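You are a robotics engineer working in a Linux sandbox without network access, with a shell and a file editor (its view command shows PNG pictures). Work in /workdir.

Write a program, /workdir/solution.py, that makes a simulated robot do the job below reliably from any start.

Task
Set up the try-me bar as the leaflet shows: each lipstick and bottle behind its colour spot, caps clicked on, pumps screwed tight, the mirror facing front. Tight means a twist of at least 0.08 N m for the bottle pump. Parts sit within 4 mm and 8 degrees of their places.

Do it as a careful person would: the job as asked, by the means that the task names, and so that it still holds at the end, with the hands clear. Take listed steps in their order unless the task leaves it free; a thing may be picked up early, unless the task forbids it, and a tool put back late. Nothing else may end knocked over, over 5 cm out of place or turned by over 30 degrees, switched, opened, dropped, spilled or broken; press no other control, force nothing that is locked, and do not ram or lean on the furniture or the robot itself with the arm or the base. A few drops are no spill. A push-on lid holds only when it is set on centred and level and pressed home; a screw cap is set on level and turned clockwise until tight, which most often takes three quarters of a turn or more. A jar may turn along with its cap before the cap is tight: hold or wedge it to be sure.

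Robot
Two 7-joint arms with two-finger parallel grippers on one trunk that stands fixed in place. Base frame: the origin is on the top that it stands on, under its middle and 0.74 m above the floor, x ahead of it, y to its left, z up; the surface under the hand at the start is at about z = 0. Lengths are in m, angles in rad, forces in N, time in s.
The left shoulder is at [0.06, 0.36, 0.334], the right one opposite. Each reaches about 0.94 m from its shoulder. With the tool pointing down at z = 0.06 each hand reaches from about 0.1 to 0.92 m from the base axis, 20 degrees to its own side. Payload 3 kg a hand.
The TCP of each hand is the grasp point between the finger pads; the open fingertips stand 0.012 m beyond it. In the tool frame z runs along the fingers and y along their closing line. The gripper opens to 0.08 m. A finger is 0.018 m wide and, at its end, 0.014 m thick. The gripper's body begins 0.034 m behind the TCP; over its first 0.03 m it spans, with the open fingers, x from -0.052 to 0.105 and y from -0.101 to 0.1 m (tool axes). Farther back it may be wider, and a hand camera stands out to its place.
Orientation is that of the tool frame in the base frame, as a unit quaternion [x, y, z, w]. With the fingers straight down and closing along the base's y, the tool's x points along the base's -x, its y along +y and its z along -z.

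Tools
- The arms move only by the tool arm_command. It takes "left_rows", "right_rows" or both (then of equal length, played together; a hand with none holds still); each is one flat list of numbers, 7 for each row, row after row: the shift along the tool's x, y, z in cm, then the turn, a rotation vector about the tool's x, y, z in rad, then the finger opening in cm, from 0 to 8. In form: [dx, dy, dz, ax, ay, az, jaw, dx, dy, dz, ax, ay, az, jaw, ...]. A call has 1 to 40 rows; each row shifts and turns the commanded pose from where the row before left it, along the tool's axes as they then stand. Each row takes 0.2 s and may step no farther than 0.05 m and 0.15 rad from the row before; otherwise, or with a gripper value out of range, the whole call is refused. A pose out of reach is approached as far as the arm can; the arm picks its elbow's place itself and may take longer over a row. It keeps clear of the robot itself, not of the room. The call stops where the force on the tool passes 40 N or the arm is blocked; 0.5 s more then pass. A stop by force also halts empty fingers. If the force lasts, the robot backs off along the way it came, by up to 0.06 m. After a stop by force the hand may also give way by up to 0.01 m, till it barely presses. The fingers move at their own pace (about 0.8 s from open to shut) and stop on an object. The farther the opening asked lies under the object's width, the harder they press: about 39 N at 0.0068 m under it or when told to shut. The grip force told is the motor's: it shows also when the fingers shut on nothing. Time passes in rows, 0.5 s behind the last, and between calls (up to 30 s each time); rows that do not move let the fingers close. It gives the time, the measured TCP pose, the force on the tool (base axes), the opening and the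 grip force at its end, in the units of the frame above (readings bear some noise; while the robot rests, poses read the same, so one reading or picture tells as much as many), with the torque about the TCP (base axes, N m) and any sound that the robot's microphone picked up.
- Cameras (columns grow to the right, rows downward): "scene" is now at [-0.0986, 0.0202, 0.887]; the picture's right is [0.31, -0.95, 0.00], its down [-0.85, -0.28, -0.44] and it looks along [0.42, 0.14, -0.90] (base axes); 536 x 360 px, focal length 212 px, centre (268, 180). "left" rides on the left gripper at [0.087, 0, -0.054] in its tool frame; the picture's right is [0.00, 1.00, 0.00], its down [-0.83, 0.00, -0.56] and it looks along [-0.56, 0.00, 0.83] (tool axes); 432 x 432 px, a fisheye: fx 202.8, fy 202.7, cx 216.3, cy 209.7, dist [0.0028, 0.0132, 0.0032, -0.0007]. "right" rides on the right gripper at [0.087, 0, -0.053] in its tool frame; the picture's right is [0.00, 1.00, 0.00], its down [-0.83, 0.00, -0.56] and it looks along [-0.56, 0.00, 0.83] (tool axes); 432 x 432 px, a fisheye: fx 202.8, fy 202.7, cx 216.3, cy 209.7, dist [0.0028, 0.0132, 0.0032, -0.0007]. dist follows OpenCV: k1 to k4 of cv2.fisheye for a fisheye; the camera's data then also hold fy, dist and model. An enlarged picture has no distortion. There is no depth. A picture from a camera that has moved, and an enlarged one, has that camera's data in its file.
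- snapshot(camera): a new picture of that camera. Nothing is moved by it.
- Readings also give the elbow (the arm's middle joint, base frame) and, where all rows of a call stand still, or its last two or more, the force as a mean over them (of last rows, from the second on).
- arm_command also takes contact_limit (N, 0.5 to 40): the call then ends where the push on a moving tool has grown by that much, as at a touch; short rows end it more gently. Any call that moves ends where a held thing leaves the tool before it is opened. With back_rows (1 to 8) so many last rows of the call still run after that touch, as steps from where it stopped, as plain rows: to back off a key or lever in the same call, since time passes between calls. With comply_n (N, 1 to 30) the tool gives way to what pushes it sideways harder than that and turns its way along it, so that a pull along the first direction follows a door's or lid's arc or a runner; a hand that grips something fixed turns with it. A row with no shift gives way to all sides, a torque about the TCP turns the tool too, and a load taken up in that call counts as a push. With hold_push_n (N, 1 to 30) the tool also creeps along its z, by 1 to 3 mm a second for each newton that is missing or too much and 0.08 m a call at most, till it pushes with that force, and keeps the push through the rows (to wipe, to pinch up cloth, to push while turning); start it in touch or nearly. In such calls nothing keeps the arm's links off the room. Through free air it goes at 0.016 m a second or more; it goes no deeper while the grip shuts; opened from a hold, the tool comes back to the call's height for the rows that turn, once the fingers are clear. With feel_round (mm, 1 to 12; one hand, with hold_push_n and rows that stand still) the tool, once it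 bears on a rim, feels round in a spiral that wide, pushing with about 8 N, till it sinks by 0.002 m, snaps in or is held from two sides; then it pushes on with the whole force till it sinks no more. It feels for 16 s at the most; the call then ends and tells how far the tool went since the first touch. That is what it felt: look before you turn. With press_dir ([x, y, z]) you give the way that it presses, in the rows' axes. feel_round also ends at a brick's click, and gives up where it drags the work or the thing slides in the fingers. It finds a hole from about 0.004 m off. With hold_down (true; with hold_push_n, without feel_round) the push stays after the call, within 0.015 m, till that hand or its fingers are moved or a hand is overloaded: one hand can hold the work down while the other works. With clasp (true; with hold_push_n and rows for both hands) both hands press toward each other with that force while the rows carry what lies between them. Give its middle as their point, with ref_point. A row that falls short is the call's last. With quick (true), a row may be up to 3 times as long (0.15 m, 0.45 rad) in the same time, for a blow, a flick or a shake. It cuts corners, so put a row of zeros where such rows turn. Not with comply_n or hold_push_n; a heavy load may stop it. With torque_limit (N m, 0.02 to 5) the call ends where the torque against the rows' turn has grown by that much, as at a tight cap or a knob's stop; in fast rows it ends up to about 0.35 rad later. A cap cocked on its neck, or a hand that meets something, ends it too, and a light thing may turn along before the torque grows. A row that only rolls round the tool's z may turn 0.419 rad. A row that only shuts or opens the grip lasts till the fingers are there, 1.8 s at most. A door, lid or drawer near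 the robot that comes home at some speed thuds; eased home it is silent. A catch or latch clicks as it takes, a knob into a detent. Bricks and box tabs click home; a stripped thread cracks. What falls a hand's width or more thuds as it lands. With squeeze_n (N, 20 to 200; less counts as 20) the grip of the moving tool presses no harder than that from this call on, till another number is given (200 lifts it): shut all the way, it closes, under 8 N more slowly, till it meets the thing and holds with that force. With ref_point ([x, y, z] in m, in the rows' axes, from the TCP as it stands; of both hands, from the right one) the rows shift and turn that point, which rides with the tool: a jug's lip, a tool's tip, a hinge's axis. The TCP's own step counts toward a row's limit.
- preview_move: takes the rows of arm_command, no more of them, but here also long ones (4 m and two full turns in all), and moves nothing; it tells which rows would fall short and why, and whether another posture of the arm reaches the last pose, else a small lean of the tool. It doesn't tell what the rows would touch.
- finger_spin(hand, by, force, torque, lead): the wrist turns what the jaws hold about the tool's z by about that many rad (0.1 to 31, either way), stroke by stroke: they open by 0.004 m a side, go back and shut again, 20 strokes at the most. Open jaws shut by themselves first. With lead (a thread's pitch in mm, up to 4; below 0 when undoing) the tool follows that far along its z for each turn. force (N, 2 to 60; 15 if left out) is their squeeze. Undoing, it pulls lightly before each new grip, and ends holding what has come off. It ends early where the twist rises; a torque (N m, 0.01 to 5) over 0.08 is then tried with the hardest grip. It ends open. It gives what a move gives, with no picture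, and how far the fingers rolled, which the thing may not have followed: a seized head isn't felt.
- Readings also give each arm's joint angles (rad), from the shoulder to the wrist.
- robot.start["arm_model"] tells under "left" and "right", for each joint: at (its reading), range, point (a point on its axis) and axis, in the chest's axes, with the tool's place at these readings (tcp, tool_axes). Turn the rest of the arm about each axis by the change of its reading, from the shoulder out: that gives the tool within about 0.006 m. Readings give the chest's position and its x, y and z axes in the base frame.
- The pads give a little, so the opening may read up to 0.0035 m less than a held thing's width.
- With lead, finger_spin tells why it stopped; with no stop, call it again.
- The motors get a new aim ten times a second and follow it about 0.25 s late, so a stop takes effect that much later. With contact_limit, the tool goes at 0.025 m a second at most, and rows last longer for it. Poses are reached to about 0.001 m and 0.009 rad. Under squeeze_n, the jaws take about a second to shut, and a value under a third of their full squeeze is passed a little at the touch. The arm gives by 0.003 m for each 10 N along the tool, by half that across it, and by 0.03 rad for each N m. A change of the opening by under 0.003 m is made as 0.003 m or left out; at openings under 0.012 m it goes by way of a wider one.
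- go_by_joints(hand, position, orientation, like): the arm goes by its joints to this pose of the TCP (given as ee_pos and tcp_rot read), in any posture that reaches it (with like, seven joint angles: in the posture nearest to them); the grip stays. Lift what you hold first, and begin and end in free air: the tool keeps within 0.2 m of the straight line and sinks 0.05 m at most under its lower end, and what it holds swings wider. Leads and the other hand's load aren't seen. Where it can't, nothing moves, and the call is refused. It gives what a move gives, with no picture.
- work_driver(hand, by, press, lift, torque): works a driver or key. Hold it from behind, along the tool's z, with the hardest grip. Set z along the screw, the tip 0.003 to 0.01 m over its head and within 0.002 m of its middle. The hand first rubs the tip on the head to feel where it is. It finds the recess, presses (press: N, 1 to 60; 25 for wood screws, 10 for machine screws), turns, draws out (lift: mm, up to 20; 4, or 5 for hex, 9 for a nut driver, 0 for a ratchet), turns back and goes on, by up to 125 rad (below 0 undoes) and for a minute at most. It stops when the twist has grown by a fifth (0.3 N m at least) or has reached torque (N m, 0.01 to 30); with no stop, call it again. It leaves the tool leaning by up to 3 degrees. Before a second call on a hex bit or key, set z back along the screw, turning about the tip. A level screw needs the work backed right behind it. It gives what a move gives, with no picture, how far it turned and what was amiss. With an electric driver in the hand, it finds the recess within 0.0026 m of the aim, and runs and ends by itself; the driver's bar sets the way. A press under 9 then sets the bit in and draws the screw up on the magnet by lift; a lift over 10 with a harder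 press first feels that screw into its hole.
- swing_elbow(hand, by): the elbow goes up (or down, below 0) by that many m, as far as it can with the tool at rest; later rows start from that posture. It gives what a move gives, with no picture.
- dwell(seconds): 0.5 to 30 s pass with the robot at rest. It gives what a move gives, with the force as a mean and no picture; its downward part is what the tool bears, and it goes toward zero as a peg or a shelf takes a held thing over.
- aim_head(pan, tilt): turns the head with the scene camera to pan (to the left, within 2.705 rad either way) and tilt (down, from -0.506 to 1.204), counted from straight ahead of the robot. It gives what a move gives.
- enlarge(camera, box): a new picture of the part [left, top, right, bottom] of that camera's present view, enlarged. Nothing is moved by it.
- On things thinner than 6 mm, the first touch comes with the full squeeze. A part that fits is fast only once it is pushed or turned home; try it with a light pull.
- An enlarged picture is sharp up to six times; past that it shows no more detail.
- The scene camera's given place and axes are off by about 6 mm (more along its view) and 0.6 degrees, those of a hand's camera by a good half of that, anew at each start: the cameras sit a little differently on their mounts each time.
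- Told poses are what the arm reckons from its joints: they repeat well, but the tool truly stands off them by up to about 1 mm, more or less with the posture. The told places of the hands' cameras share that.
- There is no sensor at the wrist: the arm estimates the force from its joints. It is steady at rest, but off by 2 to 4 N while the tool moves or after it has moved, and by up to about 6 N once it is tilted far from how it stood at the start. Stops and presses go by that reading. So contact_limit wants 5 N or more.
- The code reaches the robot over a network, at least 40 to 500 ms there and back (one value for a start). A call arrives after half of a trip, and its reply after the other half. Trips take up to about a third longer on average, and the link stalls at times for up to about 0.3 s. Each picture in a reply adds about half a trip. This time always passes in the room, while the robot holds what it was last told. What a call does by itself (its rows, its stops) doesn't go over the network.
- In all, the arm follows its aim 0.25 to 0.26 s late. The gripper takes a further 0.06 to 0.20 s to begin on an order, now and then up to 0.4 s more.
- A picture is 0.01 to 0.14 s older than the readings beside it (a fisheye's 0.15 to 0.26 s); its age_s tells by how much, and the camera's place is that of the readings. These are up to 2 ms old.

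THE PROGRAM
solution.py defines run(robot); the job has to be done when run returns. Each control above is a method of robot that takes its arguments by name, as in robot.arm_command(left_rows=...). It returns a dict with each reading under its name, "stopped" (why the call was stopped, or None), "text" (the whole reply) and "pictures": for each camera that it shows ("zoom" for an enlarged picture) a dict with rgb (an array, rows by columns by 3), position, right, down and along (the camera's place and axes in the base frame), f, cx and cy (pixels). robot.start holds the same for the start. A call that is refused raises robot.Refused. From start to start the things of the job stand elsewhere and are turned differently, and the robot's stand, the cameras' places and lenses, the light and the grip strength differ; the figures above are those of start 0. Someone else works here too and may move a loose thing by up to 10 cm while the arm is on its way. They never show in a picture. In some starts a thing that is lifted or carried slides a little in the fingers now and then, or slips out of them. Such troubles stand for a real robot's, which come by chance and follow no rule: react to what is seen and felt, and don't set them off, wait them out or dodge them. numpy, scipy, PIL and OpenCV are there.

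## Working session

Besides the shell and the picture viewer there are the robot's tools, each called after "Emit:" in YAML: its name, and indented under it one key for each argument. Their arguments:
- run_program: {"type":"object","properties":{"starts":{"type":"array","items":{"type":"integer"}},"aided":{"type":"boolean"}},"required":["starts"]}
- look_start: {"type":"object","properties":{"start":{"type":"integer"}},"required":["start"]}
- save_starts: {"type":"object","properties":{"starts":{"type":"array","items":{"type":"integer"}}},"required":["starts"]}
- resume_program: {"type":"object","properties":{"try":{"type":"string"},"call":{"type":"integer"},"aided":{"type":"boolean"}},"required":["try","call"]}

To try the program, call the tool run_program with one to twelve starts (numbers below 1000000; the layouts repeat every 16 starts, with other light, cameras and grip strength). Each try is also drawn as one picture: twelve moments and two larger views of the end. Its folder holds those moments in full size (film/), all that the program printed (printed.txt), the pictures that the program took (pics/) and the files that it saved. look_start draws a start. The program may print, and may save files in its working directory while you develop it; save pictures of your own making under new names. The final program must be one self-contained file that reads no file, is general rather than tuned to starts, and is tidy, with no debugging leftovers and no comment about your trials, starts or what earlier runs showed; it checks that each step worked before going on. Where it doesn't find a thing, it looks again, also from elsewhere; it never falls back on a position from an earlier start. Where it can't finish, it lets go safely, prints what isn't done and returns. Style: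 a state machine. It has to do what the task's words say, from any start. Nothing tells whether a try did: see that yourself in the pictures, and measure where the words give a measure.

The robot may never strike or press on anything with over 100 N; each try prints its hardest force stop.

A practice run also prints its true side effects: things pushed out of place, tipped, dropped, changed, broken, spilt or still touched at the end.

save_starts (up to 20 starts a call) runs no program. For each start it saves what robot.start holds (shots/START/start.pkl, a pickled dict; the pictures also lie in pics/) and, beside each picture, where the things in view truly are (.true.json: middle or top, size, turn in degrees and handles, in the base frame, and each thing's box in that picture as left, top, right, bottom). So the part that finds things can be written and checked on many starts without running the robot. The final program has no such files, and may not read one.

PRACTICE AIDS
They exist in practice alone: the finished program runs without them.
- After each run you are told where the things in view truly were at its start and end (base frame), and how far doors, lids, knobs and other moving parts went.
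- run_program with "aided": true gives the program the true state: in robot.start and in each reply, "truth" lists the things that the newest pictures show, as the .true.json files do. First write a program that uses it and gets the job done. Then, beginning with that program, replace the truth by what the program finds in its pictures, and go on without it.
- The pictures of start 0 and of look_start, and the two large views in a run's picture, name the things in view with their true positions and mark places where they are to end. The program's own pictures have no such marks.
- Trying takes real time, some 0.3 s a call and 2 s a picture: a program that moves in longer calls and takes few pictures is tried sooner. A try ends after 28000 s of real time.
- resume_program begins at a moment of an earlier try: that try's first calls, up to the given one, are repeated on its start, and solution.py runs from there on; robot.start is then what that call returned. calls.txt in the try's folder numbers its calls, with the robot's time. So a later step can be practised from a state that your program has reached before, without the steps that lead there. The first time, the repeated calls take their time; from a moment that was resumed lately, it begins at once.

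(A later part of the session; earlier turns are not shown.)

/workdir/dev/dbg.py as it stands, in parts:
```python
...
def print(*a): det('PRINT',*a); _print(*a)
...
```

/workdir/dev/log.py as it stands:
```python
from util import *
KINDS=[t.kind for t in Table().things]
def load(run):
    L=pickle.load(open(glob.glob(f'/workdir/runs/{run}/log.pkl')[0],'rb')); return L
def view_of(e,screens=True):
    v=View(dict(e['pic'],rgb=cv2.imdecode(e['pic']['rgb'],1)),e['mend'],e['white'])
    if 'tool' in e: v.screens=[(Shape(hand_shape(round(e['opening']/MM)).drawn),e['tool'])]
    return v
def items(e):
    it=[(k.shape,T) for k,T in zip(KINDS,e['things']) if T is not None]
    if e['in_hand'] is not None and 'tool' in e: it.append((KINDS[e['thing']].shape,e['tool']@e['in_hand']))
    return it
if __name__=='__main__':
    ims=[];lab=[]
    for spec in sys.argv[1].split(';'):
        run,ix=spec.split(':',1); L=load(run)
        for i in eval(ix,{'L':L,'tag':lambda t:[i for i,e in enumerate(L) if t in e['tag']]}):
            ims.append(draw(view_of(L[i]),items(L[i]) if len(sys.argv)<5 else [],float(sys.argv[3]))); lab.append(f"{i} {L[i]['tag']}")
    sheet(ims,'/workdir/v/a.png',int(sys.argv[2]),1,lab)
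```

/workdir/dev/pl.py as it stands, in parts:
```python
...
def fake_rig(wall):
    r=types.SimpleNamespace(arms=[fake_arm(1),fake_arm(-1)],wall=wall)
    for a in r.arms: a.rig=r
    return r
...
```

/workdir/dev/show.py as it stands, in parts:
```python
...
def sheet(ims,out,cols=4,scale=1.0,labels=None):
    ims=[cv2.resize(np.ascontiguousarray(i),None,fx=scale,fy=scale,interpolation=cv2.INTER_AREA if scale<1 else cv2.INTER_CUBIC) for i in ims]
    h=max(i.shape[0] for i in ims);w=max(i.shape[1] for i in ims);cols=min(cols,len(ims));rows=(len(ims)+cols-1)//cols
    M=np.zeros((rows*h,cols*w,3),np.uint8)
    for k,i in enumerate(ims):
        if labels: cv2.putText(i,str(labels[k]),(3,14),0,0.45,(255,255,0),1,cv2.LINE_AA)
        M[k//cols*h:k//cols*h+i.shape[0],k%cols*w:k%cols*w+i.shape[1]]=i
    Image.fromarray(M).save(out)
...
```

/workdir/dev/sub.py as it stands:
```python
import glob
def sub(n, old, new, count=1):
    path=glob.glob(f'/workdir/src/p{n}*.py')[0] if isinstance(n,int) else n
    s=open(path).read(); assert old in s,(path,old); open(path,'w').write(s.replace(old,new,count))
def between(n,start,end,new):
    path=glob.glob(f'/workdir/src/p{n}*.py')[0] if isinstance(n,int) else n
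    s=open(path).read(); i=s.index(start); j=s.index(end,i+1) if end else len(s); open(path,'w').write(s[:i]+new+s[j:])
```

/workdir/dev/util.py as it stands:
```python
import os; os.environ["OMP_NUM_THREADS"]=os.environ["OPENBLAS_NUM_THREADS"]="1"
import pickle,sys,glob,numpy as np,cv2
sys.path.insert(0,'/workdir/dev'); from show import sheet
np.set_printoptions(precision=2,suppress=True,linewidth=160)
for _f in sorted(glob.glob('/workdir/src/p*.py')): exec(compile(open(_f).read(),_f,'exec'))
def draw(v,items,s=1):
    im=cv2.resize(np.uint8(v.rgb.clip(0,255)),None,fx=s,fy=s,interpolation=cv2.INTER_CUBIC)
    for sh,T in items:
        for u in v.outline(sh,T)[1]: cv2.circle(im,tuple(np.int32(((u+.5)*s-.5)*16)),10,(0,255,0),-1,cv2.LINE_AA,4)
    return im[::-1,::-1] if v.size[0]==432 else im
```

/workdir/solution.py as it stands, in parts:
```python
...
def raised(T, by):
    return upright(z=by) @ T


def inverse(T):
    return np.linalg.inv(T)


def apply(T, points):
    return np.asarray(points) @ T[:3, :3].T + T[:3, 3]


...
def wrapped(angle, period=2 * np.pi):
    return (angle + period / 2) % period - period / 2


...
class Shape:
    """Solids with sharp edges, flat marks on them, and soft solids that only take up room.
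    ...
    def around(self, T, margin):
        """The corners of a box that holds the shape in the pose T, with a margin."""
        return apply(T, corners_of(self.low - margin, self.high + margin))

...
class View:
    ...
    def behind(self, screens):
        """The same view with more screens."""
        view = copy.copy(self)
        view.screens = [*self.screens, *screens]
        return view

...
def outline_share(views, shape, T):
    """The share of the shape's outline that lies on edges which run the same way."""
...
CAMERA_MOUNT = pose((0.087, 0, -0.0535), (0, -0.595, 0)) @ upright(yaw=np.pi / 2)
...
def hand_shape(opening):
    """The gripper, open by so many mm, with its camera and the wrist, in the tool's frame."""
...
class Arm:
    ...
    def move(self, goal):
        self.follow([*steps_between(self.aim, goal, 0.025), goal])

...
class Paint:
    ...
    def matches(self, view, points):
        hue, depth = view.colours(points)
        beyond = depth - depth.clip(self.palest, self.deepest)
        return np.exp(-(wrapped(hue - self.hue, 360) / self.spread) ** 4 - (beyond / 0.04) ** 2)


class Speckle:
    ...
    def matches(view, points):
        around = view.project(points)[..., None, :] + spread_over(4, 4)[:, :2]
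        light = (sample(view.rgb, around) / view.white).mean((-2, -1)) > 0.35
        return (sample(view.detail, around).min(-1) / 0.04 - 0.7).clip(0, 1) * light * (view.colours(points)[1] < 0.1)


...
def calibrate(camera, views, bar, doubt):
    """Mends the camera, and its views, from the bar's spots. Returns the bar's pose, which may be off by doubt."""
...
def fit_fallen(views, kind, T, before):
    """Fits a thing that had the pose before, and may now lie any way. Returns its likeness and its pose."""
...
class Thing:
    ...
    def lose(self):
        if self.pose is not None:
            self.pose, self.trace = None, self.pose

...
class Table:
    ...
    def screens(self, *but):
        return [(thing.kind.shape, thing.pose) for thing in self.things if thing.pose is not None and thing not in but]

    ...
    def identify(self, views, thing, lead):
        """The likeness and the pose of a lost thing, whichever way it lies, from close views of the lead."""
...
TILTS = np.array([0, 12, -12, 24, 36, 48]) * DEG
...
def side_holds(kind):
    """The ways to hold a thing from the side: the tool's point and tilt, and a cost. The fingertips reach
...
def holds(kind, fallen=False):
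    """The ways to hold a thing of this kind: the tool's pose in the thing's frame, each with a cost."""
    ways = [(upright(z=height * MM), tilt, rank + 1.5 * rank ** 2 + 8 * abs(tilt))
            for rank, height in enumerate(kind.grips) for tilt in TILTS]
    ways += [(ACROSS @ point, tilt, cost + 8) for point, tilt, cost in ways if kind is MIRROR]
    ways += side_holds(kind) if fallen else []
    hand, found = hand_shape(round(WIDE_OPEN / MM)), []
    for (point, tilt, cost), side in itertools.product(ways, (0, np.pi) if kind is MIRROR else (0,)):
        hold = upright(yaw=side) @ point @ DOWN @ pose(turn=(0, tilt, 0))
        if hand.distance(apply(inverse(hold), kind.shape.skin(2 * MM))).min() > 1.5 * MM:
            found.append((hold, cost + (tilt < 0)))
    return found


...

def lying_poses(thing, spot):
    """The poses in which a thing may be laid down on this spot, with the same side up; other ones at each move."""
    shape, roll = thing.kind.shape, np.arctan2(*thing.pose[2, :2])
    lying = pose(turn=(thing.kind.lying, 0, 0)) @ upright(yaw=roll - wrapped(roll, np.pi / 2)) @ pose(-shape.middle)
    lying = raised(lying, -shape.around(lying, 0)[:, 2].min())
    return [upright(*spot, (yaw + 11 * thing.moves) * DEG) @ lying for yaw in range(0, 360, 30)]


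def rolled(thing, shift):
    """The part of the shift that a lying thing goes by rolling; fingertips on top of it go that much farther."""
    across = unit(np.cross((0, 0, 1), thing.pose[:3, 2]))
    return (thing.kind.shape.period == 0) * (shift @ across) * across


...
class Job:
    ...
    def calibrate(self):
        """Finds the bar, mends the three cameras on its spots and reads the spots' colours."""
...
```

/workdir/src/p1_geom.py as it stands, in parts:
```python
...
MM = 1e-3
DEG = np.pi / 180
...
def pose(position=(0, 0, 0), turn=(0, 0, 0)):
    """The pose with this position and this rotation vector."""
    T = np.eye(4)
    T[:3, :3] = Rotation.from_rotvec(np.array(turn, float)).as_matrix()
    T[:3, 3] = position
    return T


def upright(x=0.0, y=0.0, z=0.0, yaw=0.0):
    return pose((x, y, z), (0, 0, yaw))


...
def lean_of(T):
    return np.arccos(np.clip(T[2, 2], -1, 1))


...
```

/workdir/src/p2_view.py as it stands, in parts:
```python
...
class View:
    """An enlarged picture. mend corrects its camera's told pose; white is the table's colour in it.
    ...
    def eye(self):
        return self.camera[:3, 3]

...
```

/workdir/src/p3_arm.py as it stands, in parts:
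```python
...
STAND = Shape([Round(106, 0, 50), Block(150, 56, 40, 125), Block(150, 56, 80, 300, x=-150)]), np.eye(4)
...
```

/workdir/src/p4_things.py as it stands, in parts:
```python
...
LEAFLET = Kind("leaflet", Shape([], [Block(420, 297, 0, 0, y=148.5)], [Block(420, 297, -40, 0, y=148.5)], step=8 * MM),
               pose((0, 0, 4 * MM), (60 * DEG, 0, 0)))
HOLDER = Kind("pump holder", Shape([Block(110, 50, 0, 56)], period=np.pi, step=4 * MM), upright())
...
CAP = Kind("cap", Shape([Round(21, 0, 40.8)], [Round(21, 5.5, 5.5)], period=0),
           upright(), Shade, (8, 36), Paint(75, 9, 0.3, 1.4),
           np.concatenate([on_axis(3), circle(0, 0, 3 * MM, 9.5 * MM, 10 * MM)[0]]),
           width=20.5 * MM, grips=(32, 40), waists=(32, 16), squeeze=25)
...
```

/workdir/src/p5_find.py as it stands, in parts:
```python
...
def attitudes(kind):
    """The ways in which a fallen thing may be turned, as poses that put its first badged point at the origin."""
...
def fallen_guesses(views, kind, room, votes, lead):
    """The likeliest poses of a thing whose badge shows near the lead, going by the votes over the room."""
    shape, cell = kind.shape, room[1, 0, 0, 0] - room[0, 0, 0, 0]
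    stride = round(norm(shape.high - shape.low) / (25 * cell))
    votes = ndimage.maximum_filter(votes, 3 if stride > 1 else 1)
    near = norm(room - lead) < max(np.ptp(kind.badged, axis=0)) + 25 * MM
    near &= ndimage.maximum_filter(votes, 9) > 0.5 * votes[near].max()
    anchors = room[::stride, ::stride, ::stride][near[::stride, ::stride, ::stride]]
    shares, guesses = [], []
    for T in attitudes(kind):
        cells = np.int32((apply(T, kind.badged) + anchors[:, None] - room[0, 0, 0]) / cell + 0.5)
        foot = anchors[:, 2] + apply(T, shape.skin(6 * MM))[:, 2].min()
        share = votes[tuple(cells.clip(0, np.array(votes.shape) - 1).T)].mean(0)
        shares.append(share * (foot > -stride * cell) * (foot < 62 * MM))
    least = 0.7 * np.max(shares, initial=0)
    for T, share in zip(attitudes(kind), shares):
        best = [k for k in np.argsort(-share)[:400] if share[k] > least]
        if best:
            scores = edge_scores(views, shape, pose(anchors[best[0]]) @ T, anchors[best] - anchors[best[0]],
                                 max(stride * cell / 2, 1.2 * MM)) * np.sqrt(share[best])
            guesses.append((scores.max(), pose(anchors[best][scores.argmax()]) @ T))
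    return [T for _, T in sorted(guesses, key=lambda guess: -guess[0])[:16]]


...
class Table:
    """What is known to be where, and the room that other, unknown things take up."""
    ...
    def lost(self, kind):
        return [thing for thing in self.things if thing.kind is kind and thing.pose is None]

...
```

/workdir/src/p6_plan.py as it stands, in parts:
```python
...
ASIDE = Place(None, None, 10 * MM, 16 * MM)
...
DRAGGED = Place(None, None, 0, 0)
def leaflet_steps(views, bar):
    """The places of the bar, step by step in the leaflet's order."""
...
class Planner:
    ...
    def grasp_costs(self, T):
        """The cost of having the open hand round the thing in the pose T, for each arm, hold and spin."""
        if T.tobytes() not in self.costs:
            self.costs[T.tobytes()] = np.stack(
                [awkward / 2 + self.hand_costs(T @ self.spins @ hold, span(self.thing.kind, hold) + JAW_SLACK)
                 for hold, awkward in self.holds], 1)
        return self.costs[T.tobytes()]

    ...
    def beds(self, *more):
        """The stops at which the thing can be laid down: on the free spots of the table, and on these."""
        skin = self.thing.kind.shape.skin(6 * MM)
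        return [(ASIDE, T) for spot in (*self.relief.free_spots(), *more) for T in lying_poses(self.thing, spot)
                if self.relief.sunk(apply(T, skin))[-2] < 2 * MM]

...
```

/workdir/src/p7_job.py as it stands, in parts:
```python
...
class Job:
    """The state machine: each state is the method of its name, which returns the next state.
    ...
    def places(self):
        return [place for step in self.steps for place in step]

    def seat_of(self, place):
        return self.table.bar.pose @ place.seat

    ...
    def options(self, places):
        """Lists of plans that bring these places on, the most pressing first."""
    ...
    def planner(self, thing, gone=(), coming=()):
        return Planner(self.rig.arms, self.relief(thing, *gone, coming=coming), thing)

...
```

View /workdir/v/a.png

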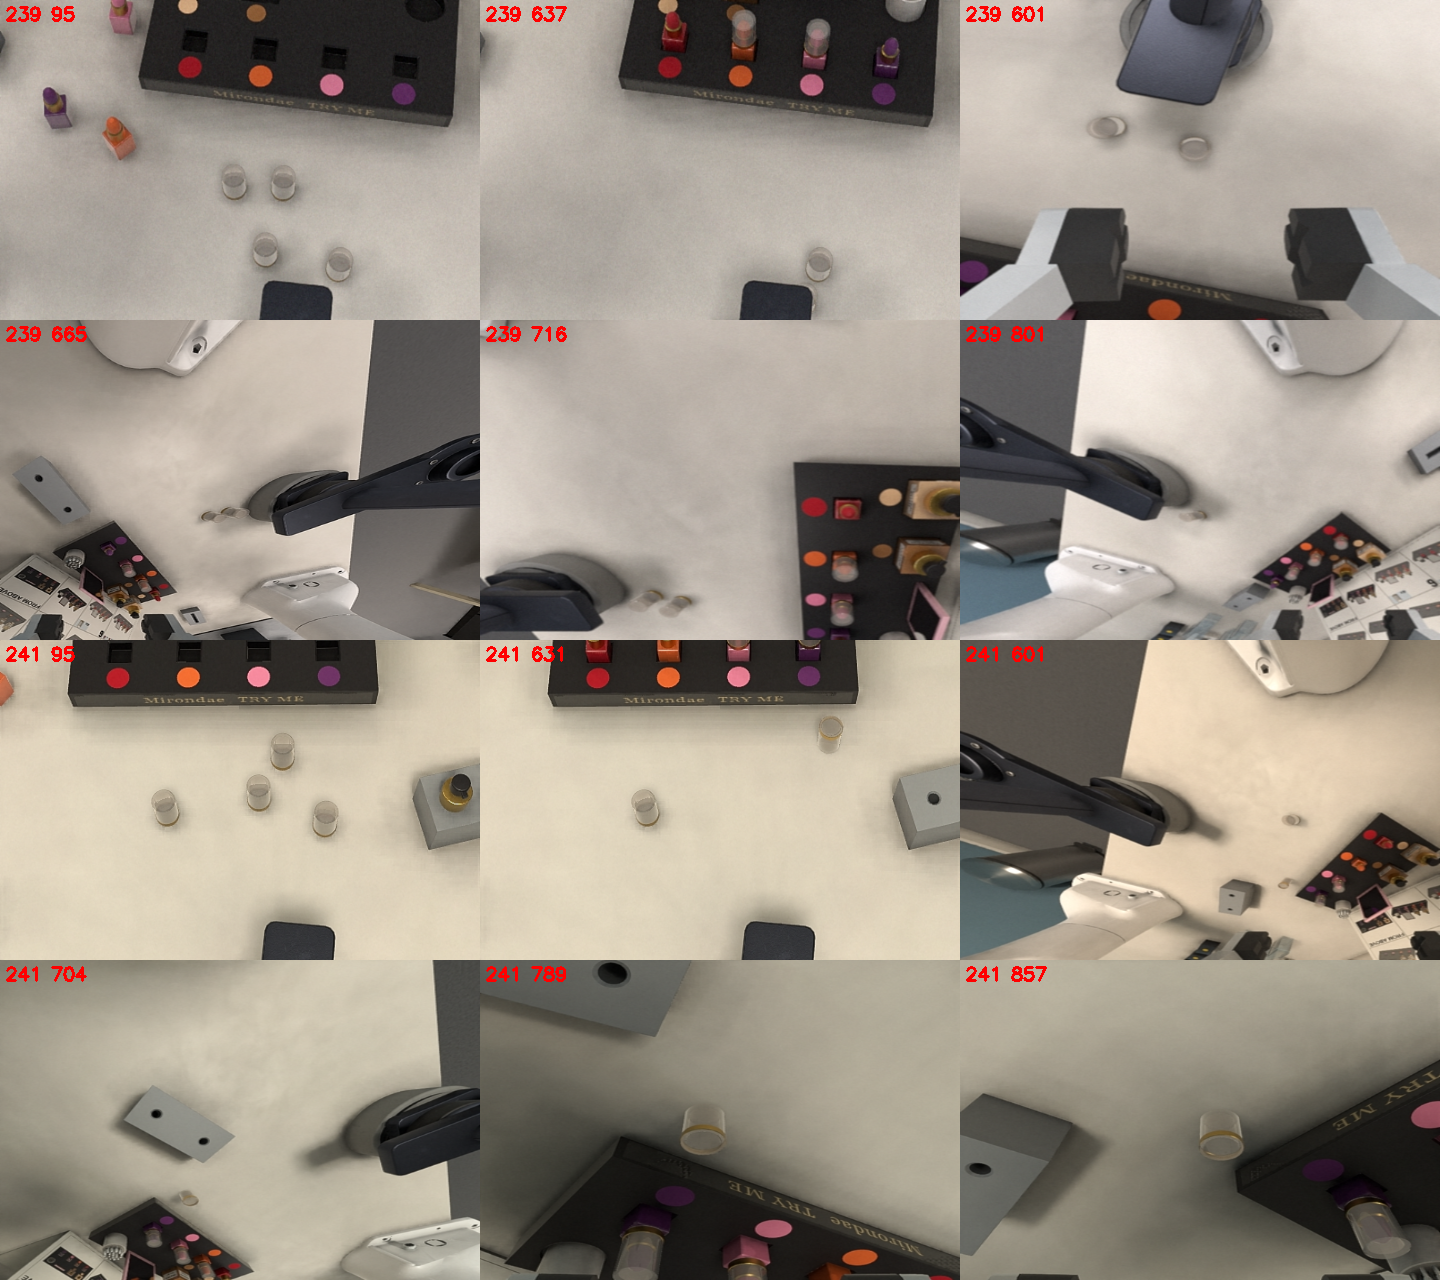

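```bash
cd /workdir/dev; cat > w3.py <<'E'
from pl import *
def scene(bar,leaf,holder,cap,wall):
    j=Job.__new__(Job); j.table=Table(); t=j.table; j.rig=fake_rig(upright(wall)); j.plan=None
    t.bar.pose=upright(*bar); t.leaflet.pose=upright(*leaf)@LEAFLET.stance
    g=leaflet_steps.__globals__; g['spot_order']=lambda v,b,k,s:k
    j.steps=leaflet_steps([],t.bar.pose)
    for p in j.places[:-4]+j.places[-3:]:
        th=t.lost(p.kind)[0]; th.pose=j.seat_of(p); p.thing=th; p.done=True
    t.lost(HOLDER)[0].pose=upright(*holder); c=t.lost(CAP)[0]; c.pose=cap
    return j,c
def show(j):
    t0=time.time()
    for k,pl in enumerate(j.options([p for p in j.steps[-1] if not p.done])):
        if pl:
            p=min(pl,key=lambda p:p.cost); print(' ',k,len(pl),round(p.cost),p.arm.side,np.round(p.hold[:3,3]/MM),'tilt',round(np.arctan2(p.hold[2,0],-p.hold[2,2])/DEG),'drag' if p.place is DRAGGED else 'aside' if p.place is ASIDE else 'seat',np.round(p.goal[:3,3]/MM),'lean',round(lean_of(p.goal)/DEG),round(time.time()-t0),flush=True); return p
    print('  none')
UP=lambda x,y:upright(x,y,.0408)@pose(turn=(np.pi,0,0))
S241=lambda c:scene((.366,.098,0,-84*DEG),(.499,.145,0,-96*DEG),(.213,-.151,0,-71*DEG),c,.736)
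S239=lambda c:scene((.327,.017,0,-92*DEG),(.43,.067,0,-87*DEG),(.291,-.226,0,-95*DEG),c,.685)
if __name__=='__main__':
  for xy in ((.268,-.03),(.2,.05),(.4,.35)):
    j,c=S241(UP(*xy)); pl=j.planner(c); g=pl.grasp_costs(c.pose); print(xy,[(round(h[2,3]/MM),round(np.arctan2(h[2,0],-h[2,2])/DEG),round(g[:,k].min())) for k,(h,_) in enumerate(pl.holds) if g[:,k].min()<np.inf])
    b=pl.beds(); g=np.min([pl.grasp_costs(T) for _,T in b[:24]],0); print(' beds',len(b),[(round(h[2,3]/MM),round(np.arctan2(h[2,0],-h[2,2])/DEG),round(g[:,k].min())) for k,(h,_) in enumerate(pl.holds) if g[:,k].min()<np.inf])
    show(j)
E
timeout 200 python3 w3.py
```

```text
(0.268, -0.03) [(16, -138, 42), (16, -138, 42)]
 beds 156 [(32, 58, 14), (32, 58, 11), (32, 74, 9), (32, 74, 9), (32, 90, 9), (32, 90, 9), (32, 106, 9), (32, 106, 9), (32, 122, 9), (32, 122, 9), (32, 138, 11), (32, 138, 11), (32, -42, 12), (32, -42, 12), (32, -50, 12), (32, -50, 10), (32, -58, 10), (32, -58, 10), (32, -74, 10), (32, -74, 10), (32, -90, 10), (32, -90, 10), (32, -106, 10), (32, -106, 10), (32, -122, 15), (32, -122, 12), (16, 58, 15), (16, 58, 12), (16, 74, 10), (16, 74, 10), (16, 90, 10), (16, 90, 10), (16, 106, 10), (16, 106, 10), (16, 122, 10), (16, 122, 10), (16, 138, 12), (16, 138, 12), (16, -42, 13), (16, -42, 13), (16, -50, 13), (16, -50, 11), (16, -58, 11), (16, -58, 11), (16, -74, 11), (16, -74, 11), (16, -90, 11), (16, -90, 11), (16, -106, 11), (16, -106, 11), (16, -122, 16), (16, -122, 13)]
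  none
(0.2, 0.05) [(16, -138, 27), (16, -138, 27)]
 beds 156 [(32, 58, 14), (32, 58, 11), (32, 74, 9), (32, 74, 9), (32, 90, 9), (32, 90, 9), (32, 106, 9), (32, 106, 9), (32, 122, 9), (32, 122, 9), (32, 138, 11), (32, 138, 11), (32, -42, 12), (32, -42, 12), (32, -50, 12), (32, -50, 10), (32, -58, 10), (32, -58, 10), (32, -74, 10), (32, -74, 10), (32, -90, 10), (32, -90, 10), (32, -106, 10), (32, -106, 10), (32, -122, 15), (32, -122, 12), (16, 58, 15), (16, 58, 12), (16, 74, 10), (16, 74, 10), (16, 90, 10), (16, 90, 10), (16, 106, 10), (16, 106, 10), (16, 122, 10), (16, 122, 10), (16, 138, 12), (16, 138, 12), (16, -42, 13), (16, -42, 13), (16, -50, 13), (16, -50, 11), (16, -58, 11), (16, -58, 11), (16, -74, 11), (16, -74, 11), (16, -90, 11), (16, -90, 11), (16, -106, 11), (16, -106, 11), (16, -122, 16), (16, -122, 13)]
  none
(0.4, 0.35) [(16, -122, 17), (16, -122, 17), (16, -138, 11), (16, -138, 11)]
 beds 156 [(32, 58, 14), (32, 58, 11), (32, 74, 9), (32, 74, 9), (32, 90, 9), (32, 90, 9), (32, 106, 9), (32, 106, 9), (32, 122, 9), (32, 122, 9), (32, 138, 11), (32, 138, 11), (32, -42, 12), (32, -42, 12), (32, -50, 12), (32, -50, 10), (32, -58, 10), (32, -58, 10), (32, -74, 10), (32, -74, 10), (32, -90, 10), (32, -90, 10), (32, -106, 10), (32, -106, 10), (32, -122, 15), (32, -122, 12), (16, 58, 15), (16, 58, 12), (16, 74, 10), (16, 74, 10), (16, 90, 10), (16, 90, 10), (16, 106, 10), (16, 106, 10), (16, 122, 10), (16, 122, 10), (16, 138, 12), (16, 138, 12), (16, -42, 13), (16, -42, 13), (16, -50, 13), (16, -50, 11), (16, -58, 11), (16, -58, 11), (16, -74, 11), (16, -74, 11), (16, -90, 11), (16, -90, 11), (16, -106, 11), (16, -106, 11), (16, -122, 16), (16, -122, 13)]
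  2 10 76 left [-0. -8. 16.] tilt -122 aside [ 432. -265.   10.] lean 90 23
```

```bash
cd /workdir/dev; cat > w4.py <<'E'
from log import *
import json
def pic(s,n):
    f=glob.glob(f'/workdir/runs/045_start{s}/pics/{n:03d}_*zoom*.json')[0]; d=json.load(open(f)); d['rgb']=cv2.imread(f[:-4]+'png')[...,::-1]; 
    v=View(d,np.eye(4),np.full(3,180.)); return v
def nums(s): return sorted(int(f.split('/')[-1].split('_')[0]) for f in glob.glob(f'/workdir/runs/045_start{s}/pics/*zoom*.json'))
if __name__=='__main__':
    for s in (239,241):
        o=[]
        for n in nums(s):
            if n>595:
                d=json.load(open(glob.glob(f'/workdir/runs/045_start{s}/pics/{n:03d}_*zoom*.json')[0])); o.append(f"{n}:{int(d['position'][2]*100)}")
        print(s,*o[:130])
    ims=[]
    for n in (665,716,801,601):
        v=pic(239,n); ims.append(draw(v,[STAND,(CAP.shape,upright(.078,-.018))],1.2))
    sheet(ims,'/workdir/v/a.png',2,1,['']*4)
E
python3 w4.py
```

```text
239 601:37 603:18 607:36 609:36 611:36 613:36 615:36 622:36 624:36 626:36 628:36 630:36 632:36 635:88 636:88 637:88 638:88 639:88 640:88 641:88 642:88 643:88 644:88 648:36 650:36 652:36 654:36 656:36 659:36 665:36 667:36 669:36 671:36 673:36 676:88 677:88 678:88 679:88 680:88 681:88 682:88 683:88 684:88 685:88 691:26 705:26 708:26 711:26 714:26 716:36 718:36 720:36 722:36 724:36 731:36 733:36 735:36 737:36 739:36 742:88 743:88 744:88 745:88 746:88 747:88 748:88 749:88 750:88 751:88 756:37 758:17 770:13 772:24 773:24 799:24 801:36 803:36 805:36 807:36 809:36 815:36 817:36 819:36 821:36 824:36 826:36 829:88 830:88 831:88 832:88 833:88 834:88 835:88 836:88 837:88 838:88 842:36 844:36 846:36 848:36 850:36 852:36 858:36 860:36 862:36 864:36 867:36 870:88 871:88 872:88 873:88 874:88 875:88 876:88 877:88 878:88 879:88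 883:36 885:36 887:36 889:36 891:36 893:36 899:36 901:36 903:36 905:36 907:36 911:88 912:88
241 601:36 603:36 605:36 607:36 609:36 615:36 617:36 619:36 621:36 623:36 626:36 629:88 630:88 631:88 632:88 633:88 634:88 635:88 636:88 637:88 638:88 643:26 646:26 649:26 652:26 656:33 658:13 668:8 670:19 671:19 680:19 687:36 689:36 691:36 693:36 695:36 697:36 704:36 706:36 708:36 710:36 712:36 715:88 716:88 717:88 718:88 719:88 720:88 721:88 722:88 723:88 724:88 729:26 732:26 735:26 738:26 746:36 748:36 750:36 752:36 754:36 760:36 762:36 764:36 766:36 768:36 772:88 773:88 774:88 775:88 776:88 777:88 778:88 779:88 780:88 781:88 786:26 789:26 792:26 795:26 798:26 801:26 804:26 807:26 815:36 817:36 819:36 821:36 823:36 829:36 831:36 833:36 835:36 837:36 839:36 842:88 843:88 844:88 845:88 846:88 847:88 848:88 849:88 850:88 851:88 857:26 860:26 863:26 866:26 869:26 872:26 875:26 878:26 881:26 884:26 887:26 890:26 892:32 894:34 899:88
```

View /workdir/v/a.png

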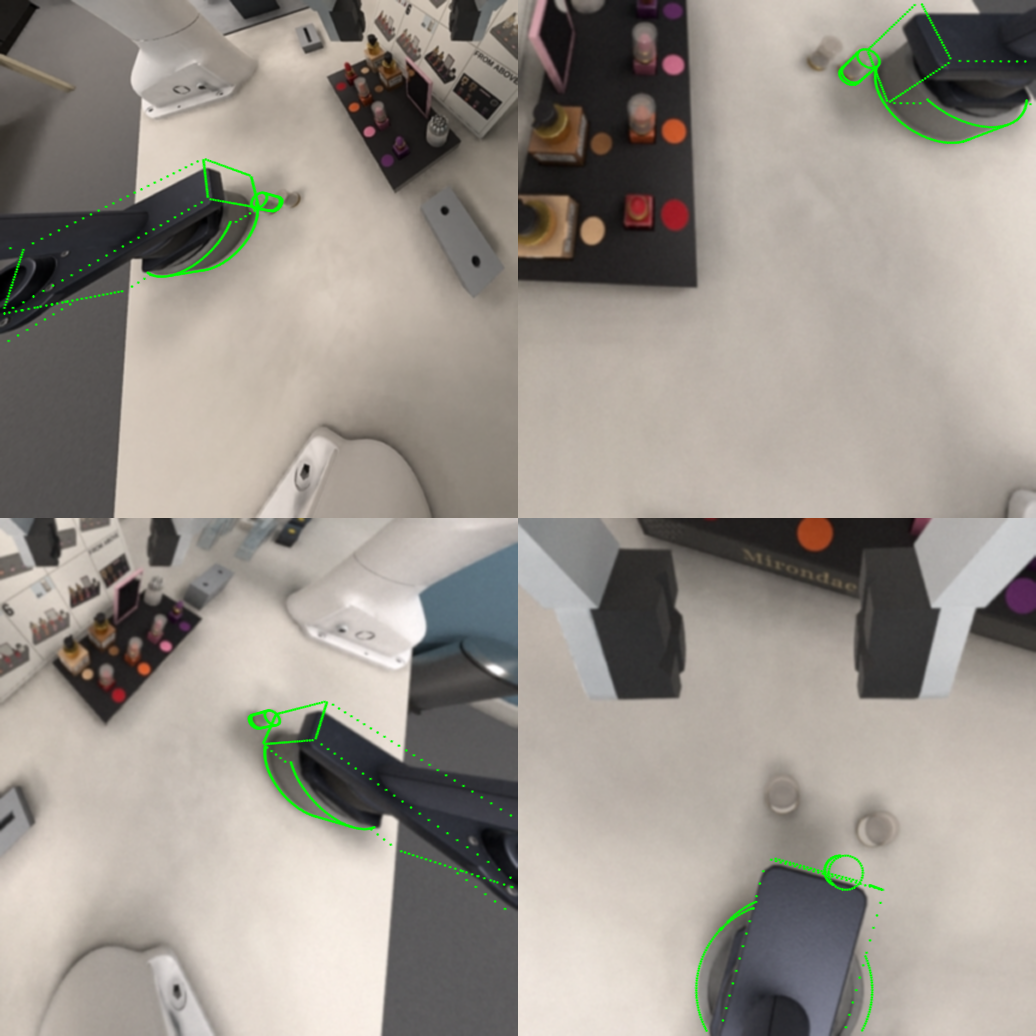

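```bash
cd /workdir/dev; cp -r ../src old/src_045; cat > ed36.py <<'E'
from sub import *
sub(6,'''    ways += side_holds(kind) if fallen else []
''','''    if fallen:
        foot = upright(z=kind.shape.low[2] + 8 * MM)
        ways += [*side_holds(kind), *((foot, np.pi + tilt, 8 * abs(tilt)) for tilt in TILTS)]
''')
between(6,'def lying_poses','def rolled','''def lying_poses(thing, spot):
    """The poses in which a thing may be laid down on this spot, with the same side up; other ones at each move.
    One that stands on its head may also stay so."""
    shape, roll = thing.kind.shape, np.arctan2(*thing.pose[2, :2])
    for lean in [thing.kind.lying, np.pi] if lean_of(thing.pose) > 170 * DEG else [thing.kind.lying]:
        lying = pose(turn=(lean, 0, 0)) @ upright(yaw=roll - wrapped(roll, np.pi / 2)) @ pose(-shape.middle)
        lying = raised(lying, -shape.around(lying, 0)[:, 2].min())
        for yaw in range(0, 360, 30) if lean < np.pi else [0]:
            yield upright(*spot, (yaw + 11 * thing.moves) * DEG) @ lying


''')
E
python3 ed36.py; cat ../src/p*.py > ../solution.py; head -5 util.py; cat > w5.py <<'E'
from w3 import *
import multiprocessing as mp
def one(a):
    j,c=(S241 if a[0] else S239)(UP(*a[1:])); print(a)
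    for _ in range(2):
        p=show(j)
        if not p or p.place is not ASIDE: break
        c.pose=p.goal; c.moves+=1
if __name__=='__main__':
    cv2.setNumThreads(1); one(eval(sys.argv[1]))
E
cat > w6.py <<'E'
from w4 import *
from w3 import *
cv2.setNumThreads(1)
N=nums(241); hand=[n for n in N if n<70 and pic(241,n).eye[2]<.8][:10]
j,c=S241(UP(.268,-.03)); bar=j.table.bar.pose; cams=[]
for k in (0,5):
    cam=types.SimpleNamespace(name='x',white=np.full(3,180.)); bar=calibrate(cam,[pic(241,n) for n in hand[k:k+5]],bar,.05); cams.append(cam)
j.table.bar.pose=bar; c.lose()
for g in ((786,789,792,795),(857,860,863,866),(729,732,735,738)):
  for cam in cams:
    vs=[pic(241,n) for n in g]
    for v in vs:
        v.camera=v.told@cam.mend; v.white=cam.white; v.screens=[(Shape(hand_shape(80).drawn),v.told@inverse(CAMERA_MOUNT))]
    a,T=j.table.identify(vs,c,np.array([.268,-.03,.035])); b,U=fit_fallen([v.behind(j.table.screens()) for v in vs],CAP,UP(.268,-.03),np.eye(4))
    print(g[0],round(a,2),np.round(T[:3,3]/MM,1),round(lean_of(T)/DEG),'| from true',round(b,2),np.round(U[:3,3]/MM,1),round(lean_of(U)/DEG),[round(outline_share([v],CAP.shape,U),2) for v in vs],[round(CAP.badge.matches(v,apply(U,CAP.badged)).mean(),2) for v in vs],flush=True)
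E
(timeout 100 python3 w5.py "(1,.268,-.03)" > w5.out 2>&1 &) ; timeout 90 python3 w6.py; sleep 15; cat w5.out
```

```text
import os; os.environ["OMP_NUM_THREADS"]=os.environ["OPENBLAS_NUM_THREADS"]="1"
import pickle,sys,glob,numpy as np,cv2
sys.path.insert(0,'/workdir/dev'); from show import sheet
np.set_printoptions(precision=2,suppress=True,linewidth=160)
for _f in sorted(glob.glob('/workdir/src/p*.py')): exec(compile(open(_f).read(),_f,'exec'))
786 0.11 [259.  -32.   30.9] 59 | from true 0.19 [268.3 -32.   40.8] 180 [np.float64(0.27), np.float64(0.76), np.float64(0.29), np.float64(0.12)] [np.float64(0.08), np.float64(0.19), np.float64(0.3), np.float64(0.15)]
786 0.51 [266.9 -31.6  40.8] 180 | from true 0.51 [266.9 -31.6  40.8] 180 [np.float64(0.71), np.float64(0.77), np.float64(0.68), np.float64(0.46)] [np.float64(0.3), np.float64(0.31), np.float64(0.45), np.float64(0.56)]
857 0.1 [260.  -32.7  31. ] 59 | from true 0.19 [266.7 -33.5  40.8] 180 [np.float64(0.77), np.float64(0.35), np.float64(0.17), np.float64(0.11)] [np.float64(0.21), np.float64(0.29), np.float64(0.15), np.float64(0.16)]
857 0.48 [266.9 -31.7  40.8] 180 | from true 0.47 [266.9 -31.7  40.8] 180 [np.float64(0.8), np.float64(0.73), np.float64(0.64), np.float64(0.45)] [np.float64(0.25), np.float64(0.24), np.float64(0.48), np.float64(0.43)]
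729 0.11 [259.6 -31.2  30.7] 57 | from true 0.17 [268.5 -32.5  40.8] 180 [np.float64(0.27), np.float64(0.69), np.float64(0.3), np.float64(0.12)] [np.float64(0.07), np.float64(0.27), np.float64(0.15), np.float64(0.15)]
729 0.22 [267.1 -32.9  40.6] 150 | from true 0.42 [266.9 -31.8  40.8] 180 [np.float64(0.65), np.float64(0.79), np.float64(0.52), np.float64(0.39)] [np.float64(0.23), np.float64(0.26), np.float64(0.42), np.float64(0.43)]
(1, 0.268, -0.03)
  4 88 81 right [0. 0. 8.] tilt 180 aside [ 370. -170.   41.] lean 180 26
```

```bash
cd /workdir/dev; cat w5.out; nproc; cat > w7.py <<'E'
exec(open('w6.py').read().split('for g in')[0])
cam=cams[1]
def views(g):
    vs=[pic(241,n) for n in g]
    for v in vs:
        v.camera=v.told@cam.mend; v.white=cam.white; v.screens=[(Shape(hand_shape(80).drawn),v.told@inverse(CAMERA_MOUNT))]
    return vs
_fg=fallen_guesses; G=Table.identify.__globals__; keep=[]
def fg(*a): keep[:]=r=_fg(*a); return r
G['fallen_guesses']=fg
for g in ((643,646,649,652),(729,732,735,738),(786,789,792,795),(798,801,804,807),(857,860,863,866),(869,872,875,878),(881,884,887,890)):
    vs=views(g); tools=[v.told@inverse(CAMERA_MOUNT) for v in vs]; lead=np.mean([apply(T,(-.05,0,0)) for T in tools],0)
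    for z in (.022,.04):
        lead[2]=z
        a,T=j.table.identify(vs,c,lead)
        print(g[0],np.round(lead/MM),round(a,2),T is not None and (np.round(T[:3,3]/MM,1),round(lean_of(T)/DEG)),[round(lean_of(T)/DEG) for T in keep],flush=True)
E
timeout 200 python3 w7.py
```

```text
(1, 0.268, -0.03)
  4 88 81 right [0. 0. 8.] tilt 180 aside [ 370. -170.   41.] lean 180 26
2
643 [260. -29.  22.] 0.49 (array([266.9, -31.8,  40.8]), 180) [180, 30, 150, 45, 30, 30, 30, 30, 30, 135, 30, 15, 45, 45, 60, 120]
643 [260. -29.  40.] 0.49 (array([266.9, -31.8,  40.8]), 180) [180, 30, 150, 45, 30, 30, 30, 30, 30, 135, 30, 15, 45, 45, 60, 120]
729 [265. -35.  22.] 0.42 (array([266.9, -31.8,  40.8]), 180) [180, 30, 150, 150, 150, 30, 30, 15, 150, 150, 135, 135, 120, 135, 30, 30]
729 [265. -35.  40.] 0.42 (array([266.9, -31.8,  40.8]), 180) [180, 30, 150, 150, 150, 30, 30, 15, 150, 150, 135, 135, 120, 135, 30, 30]
786 [265. -25.  22.] 0.51 (array([266.9, -31.7,  40.8]), 180) [180, 150, 150, 135, 30, 30, 45, 30, 15, 30, 30, 135, 15, 0, 30, 60]
786 [265. -25.  40.] 0.51 (array([266.9, -31.7,  40.8]), 180) [180, 150, 150, 135, 30, 30, 45, 30, 15, 30, 30, 135, 15, 0, 30, 60]
798 [268. -31.  22.] 0.44 (array([267. , -31.9,  40.8]), 180) [180, 150, 30, 150, 45, 30, 30, 150, 135, 30, 45, 0, 15, 15, 15, 60]
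798 [268. -31.  40.] 0.44 (array([267. , -31.9,  40.8]), 180) [180, 150, 30, 150, 45, 30, 30, 150, 135, 30, 45, 0, 15, 15, 15, 60]
857 [260. -36.  22.] 0.47 (array([266.9, -31.7,  40.8]), 180) [180, 30, 150, 135, 150, 30, 30, 15, 135, 30, 30, 30, 30, 45, 120, 30]
857 [260. -36.  40.] 0.47 (array([266.9, -31.7,  40.8]), 180) [180, 30, 150, 135, 150, 30, 30, 15, 135, 30, 30, 30, 30, 45, 120, 30]
869 [305. -82.  22.] 0.08 (array([274.5, -43.2,  51.9]), 137) [75, 120, 105, 75, 135, 150, 120, 120, 120, 135, 135, 135, 75, 135, 105, 90]
869 [305. -82.  40.] 0.12 (array([271. , -37.8,  46.9]), 166) [150, 165, 135, 120, 135, 165, 90, 105, 75, 45, 105, 90, 45, 15, 120, 150]
881 [269. -32.  22.] 0.48 (array([267. , -31.6,  40.8]), 180) [180, 150, 150, 150, 30, 30, 30, 30, 15, 45, 30, 135, 30, 15, 45, 30]
881 [269. -32.  40.] 0.48 (array([267. , -31.6,  40.8]), 180) [180, 150, 150, 150, 30, 30, 30, 30, 15, 45, 30, 135, 30, 15, 45, 30]
```

```bash
cd /workdir/dev; cat w5.out; cat > w8.py <<'E'
exec(open('w7.py').read().split('\nfor g in ((643')[0])
R=np.random.default_rng(0)
G['fit_fallen']=lambda v,k,T,b:(0,T)
for g in ((729,732,735,738),(786,789,792,795),(857,860,863,866)):
    vs=views(g); o=[]
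    for _ in range(7):
        j.table.identify(vs,c,np.array([.265,-.03,.03])+R.uniform(-.006,.006,3))
        o.append([(k,np.round(T[:3,3]/MM).tolist()) for k,T in enumerate(keep) if T[2,2]<-.99])
    print(g[0],o,flush=True)
E
(timeout 150 python3 w5.py "(1,.268,-.03)" > w5.out 2>&1 &) ; timeout 60 python3 w8.py; cat > ed37.py <<'E'
from sub import *
sub(5,'''    least = 0.7 * np.max(shares, initial=0)
    for T, share in zip(attitudes(kind), shares):
''','''    most = np.max(shares, initial=0)
    for T, share in zip(attitudes(kind), shares):
        least = (0.3 if abs(T[2, 2]) > 0.99 else 0.7) * most
''')
E
python3 ed37.py; timeout 60 python3 w8.py; cat w5.out
```

```text
(1, 0.268, -0.03)
  4 88 81 right [0. 0. 8.] tilt 180 aside [ 370. -170.   41.] lean 180 26
  2 10 74 right [-5. -5. 16.] tilt -122 aside [ 437. -260.   10.] lean 90 30
729 [[(0, [266.0, -31.0, 41.0])], [], [(0, [266.0, -32.0, 41.0])], [], [(0, [267.0, -32.0, 41.0])], [(0, [267.0, -32.0, 41.0])], [(0, [266.0, -31.0, 41.0])]]
786 [[(0, [266.0, -32.0, 39.0])], [(0, [266.0, -32.0, 41.0])], [(0, [266.0, -32.0, 41.0])], [(0, [267.0, -32.0, 41.0])], [(0, [267.0, -32.0, 41.0])], [(0, [266.0, -32.0, 39.0])], []]
857 [[(0, [266.0, -32.0, 41.0])], [(0, [265.0, -32.0, 41.0])], [(0, [266.0, -32.0, 41.0])], [(0, [265.0, -32.0, 41.0])], [(0, [267.0, -33.0, 39.0])], [(0, [266.0, -32.0, 41.0])], [(0, [265.0, -32.0, 41.0])]]
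729 [[(0, [266.0, -31.0, 41.0])], [(0, [267.0, -33.0, 41.0])], [(0, [266.0, -32.0, 41.0])], [(0, [268.0, -33.0, 41.0])], [(0, [267.0, -32.0, 41.0])], [(0, [267.0, -32.0, 41.0])], [(0, [266.0, -31.0, 41.0])]]
786 [[(0, [266.0, -32.0, 39.0])], [(0, [266.0, -32.0, 41.0])], [(0, [266.0, -32.0, 41.0])], [(0, [267.0, -32.0, 41.0])], [(0, [267.0, -32.0, 41.0])], [(0, [266.0, -32.0, 39.0])], [(3, [265.0, -32.0, 41.0])]]
857 [[(0, [266.0, -32.0, 41.0])], [(0, [267.0, -32.0, 39.0])], [(0, [266.0, -32.0, 41.0])], [(0, [265.0, -32.0, 41.0])], [(0, [267.0, -33.0, 41.0])], [(0, [266.0, -32.0, 41.0])], [(0, [265.0, -32.0, 41.0])]]
(1, 0.268, -0.03)
  4 88 81 right [0. 0. 8.] tilt 180 aside [ 370. -170.   41.] lean 180 22
  2 10 74 right [-5. -5. 16.] tilt -122 aside [ 437. -260.   10.] lean 90 22
```

```bash
cd /workdir; cat src/p*.py > solution.py; awk 'length>120' solution.py; python3 -c "import solution"; rm -rf __pycache__; wc solution.py; grep -n "truth\|open(" solution.py | head; cp solution.py dev/old/final_046.py; cp -r src dev/old/src_046
```

```text
  2156  13708 109743 solution.py
```

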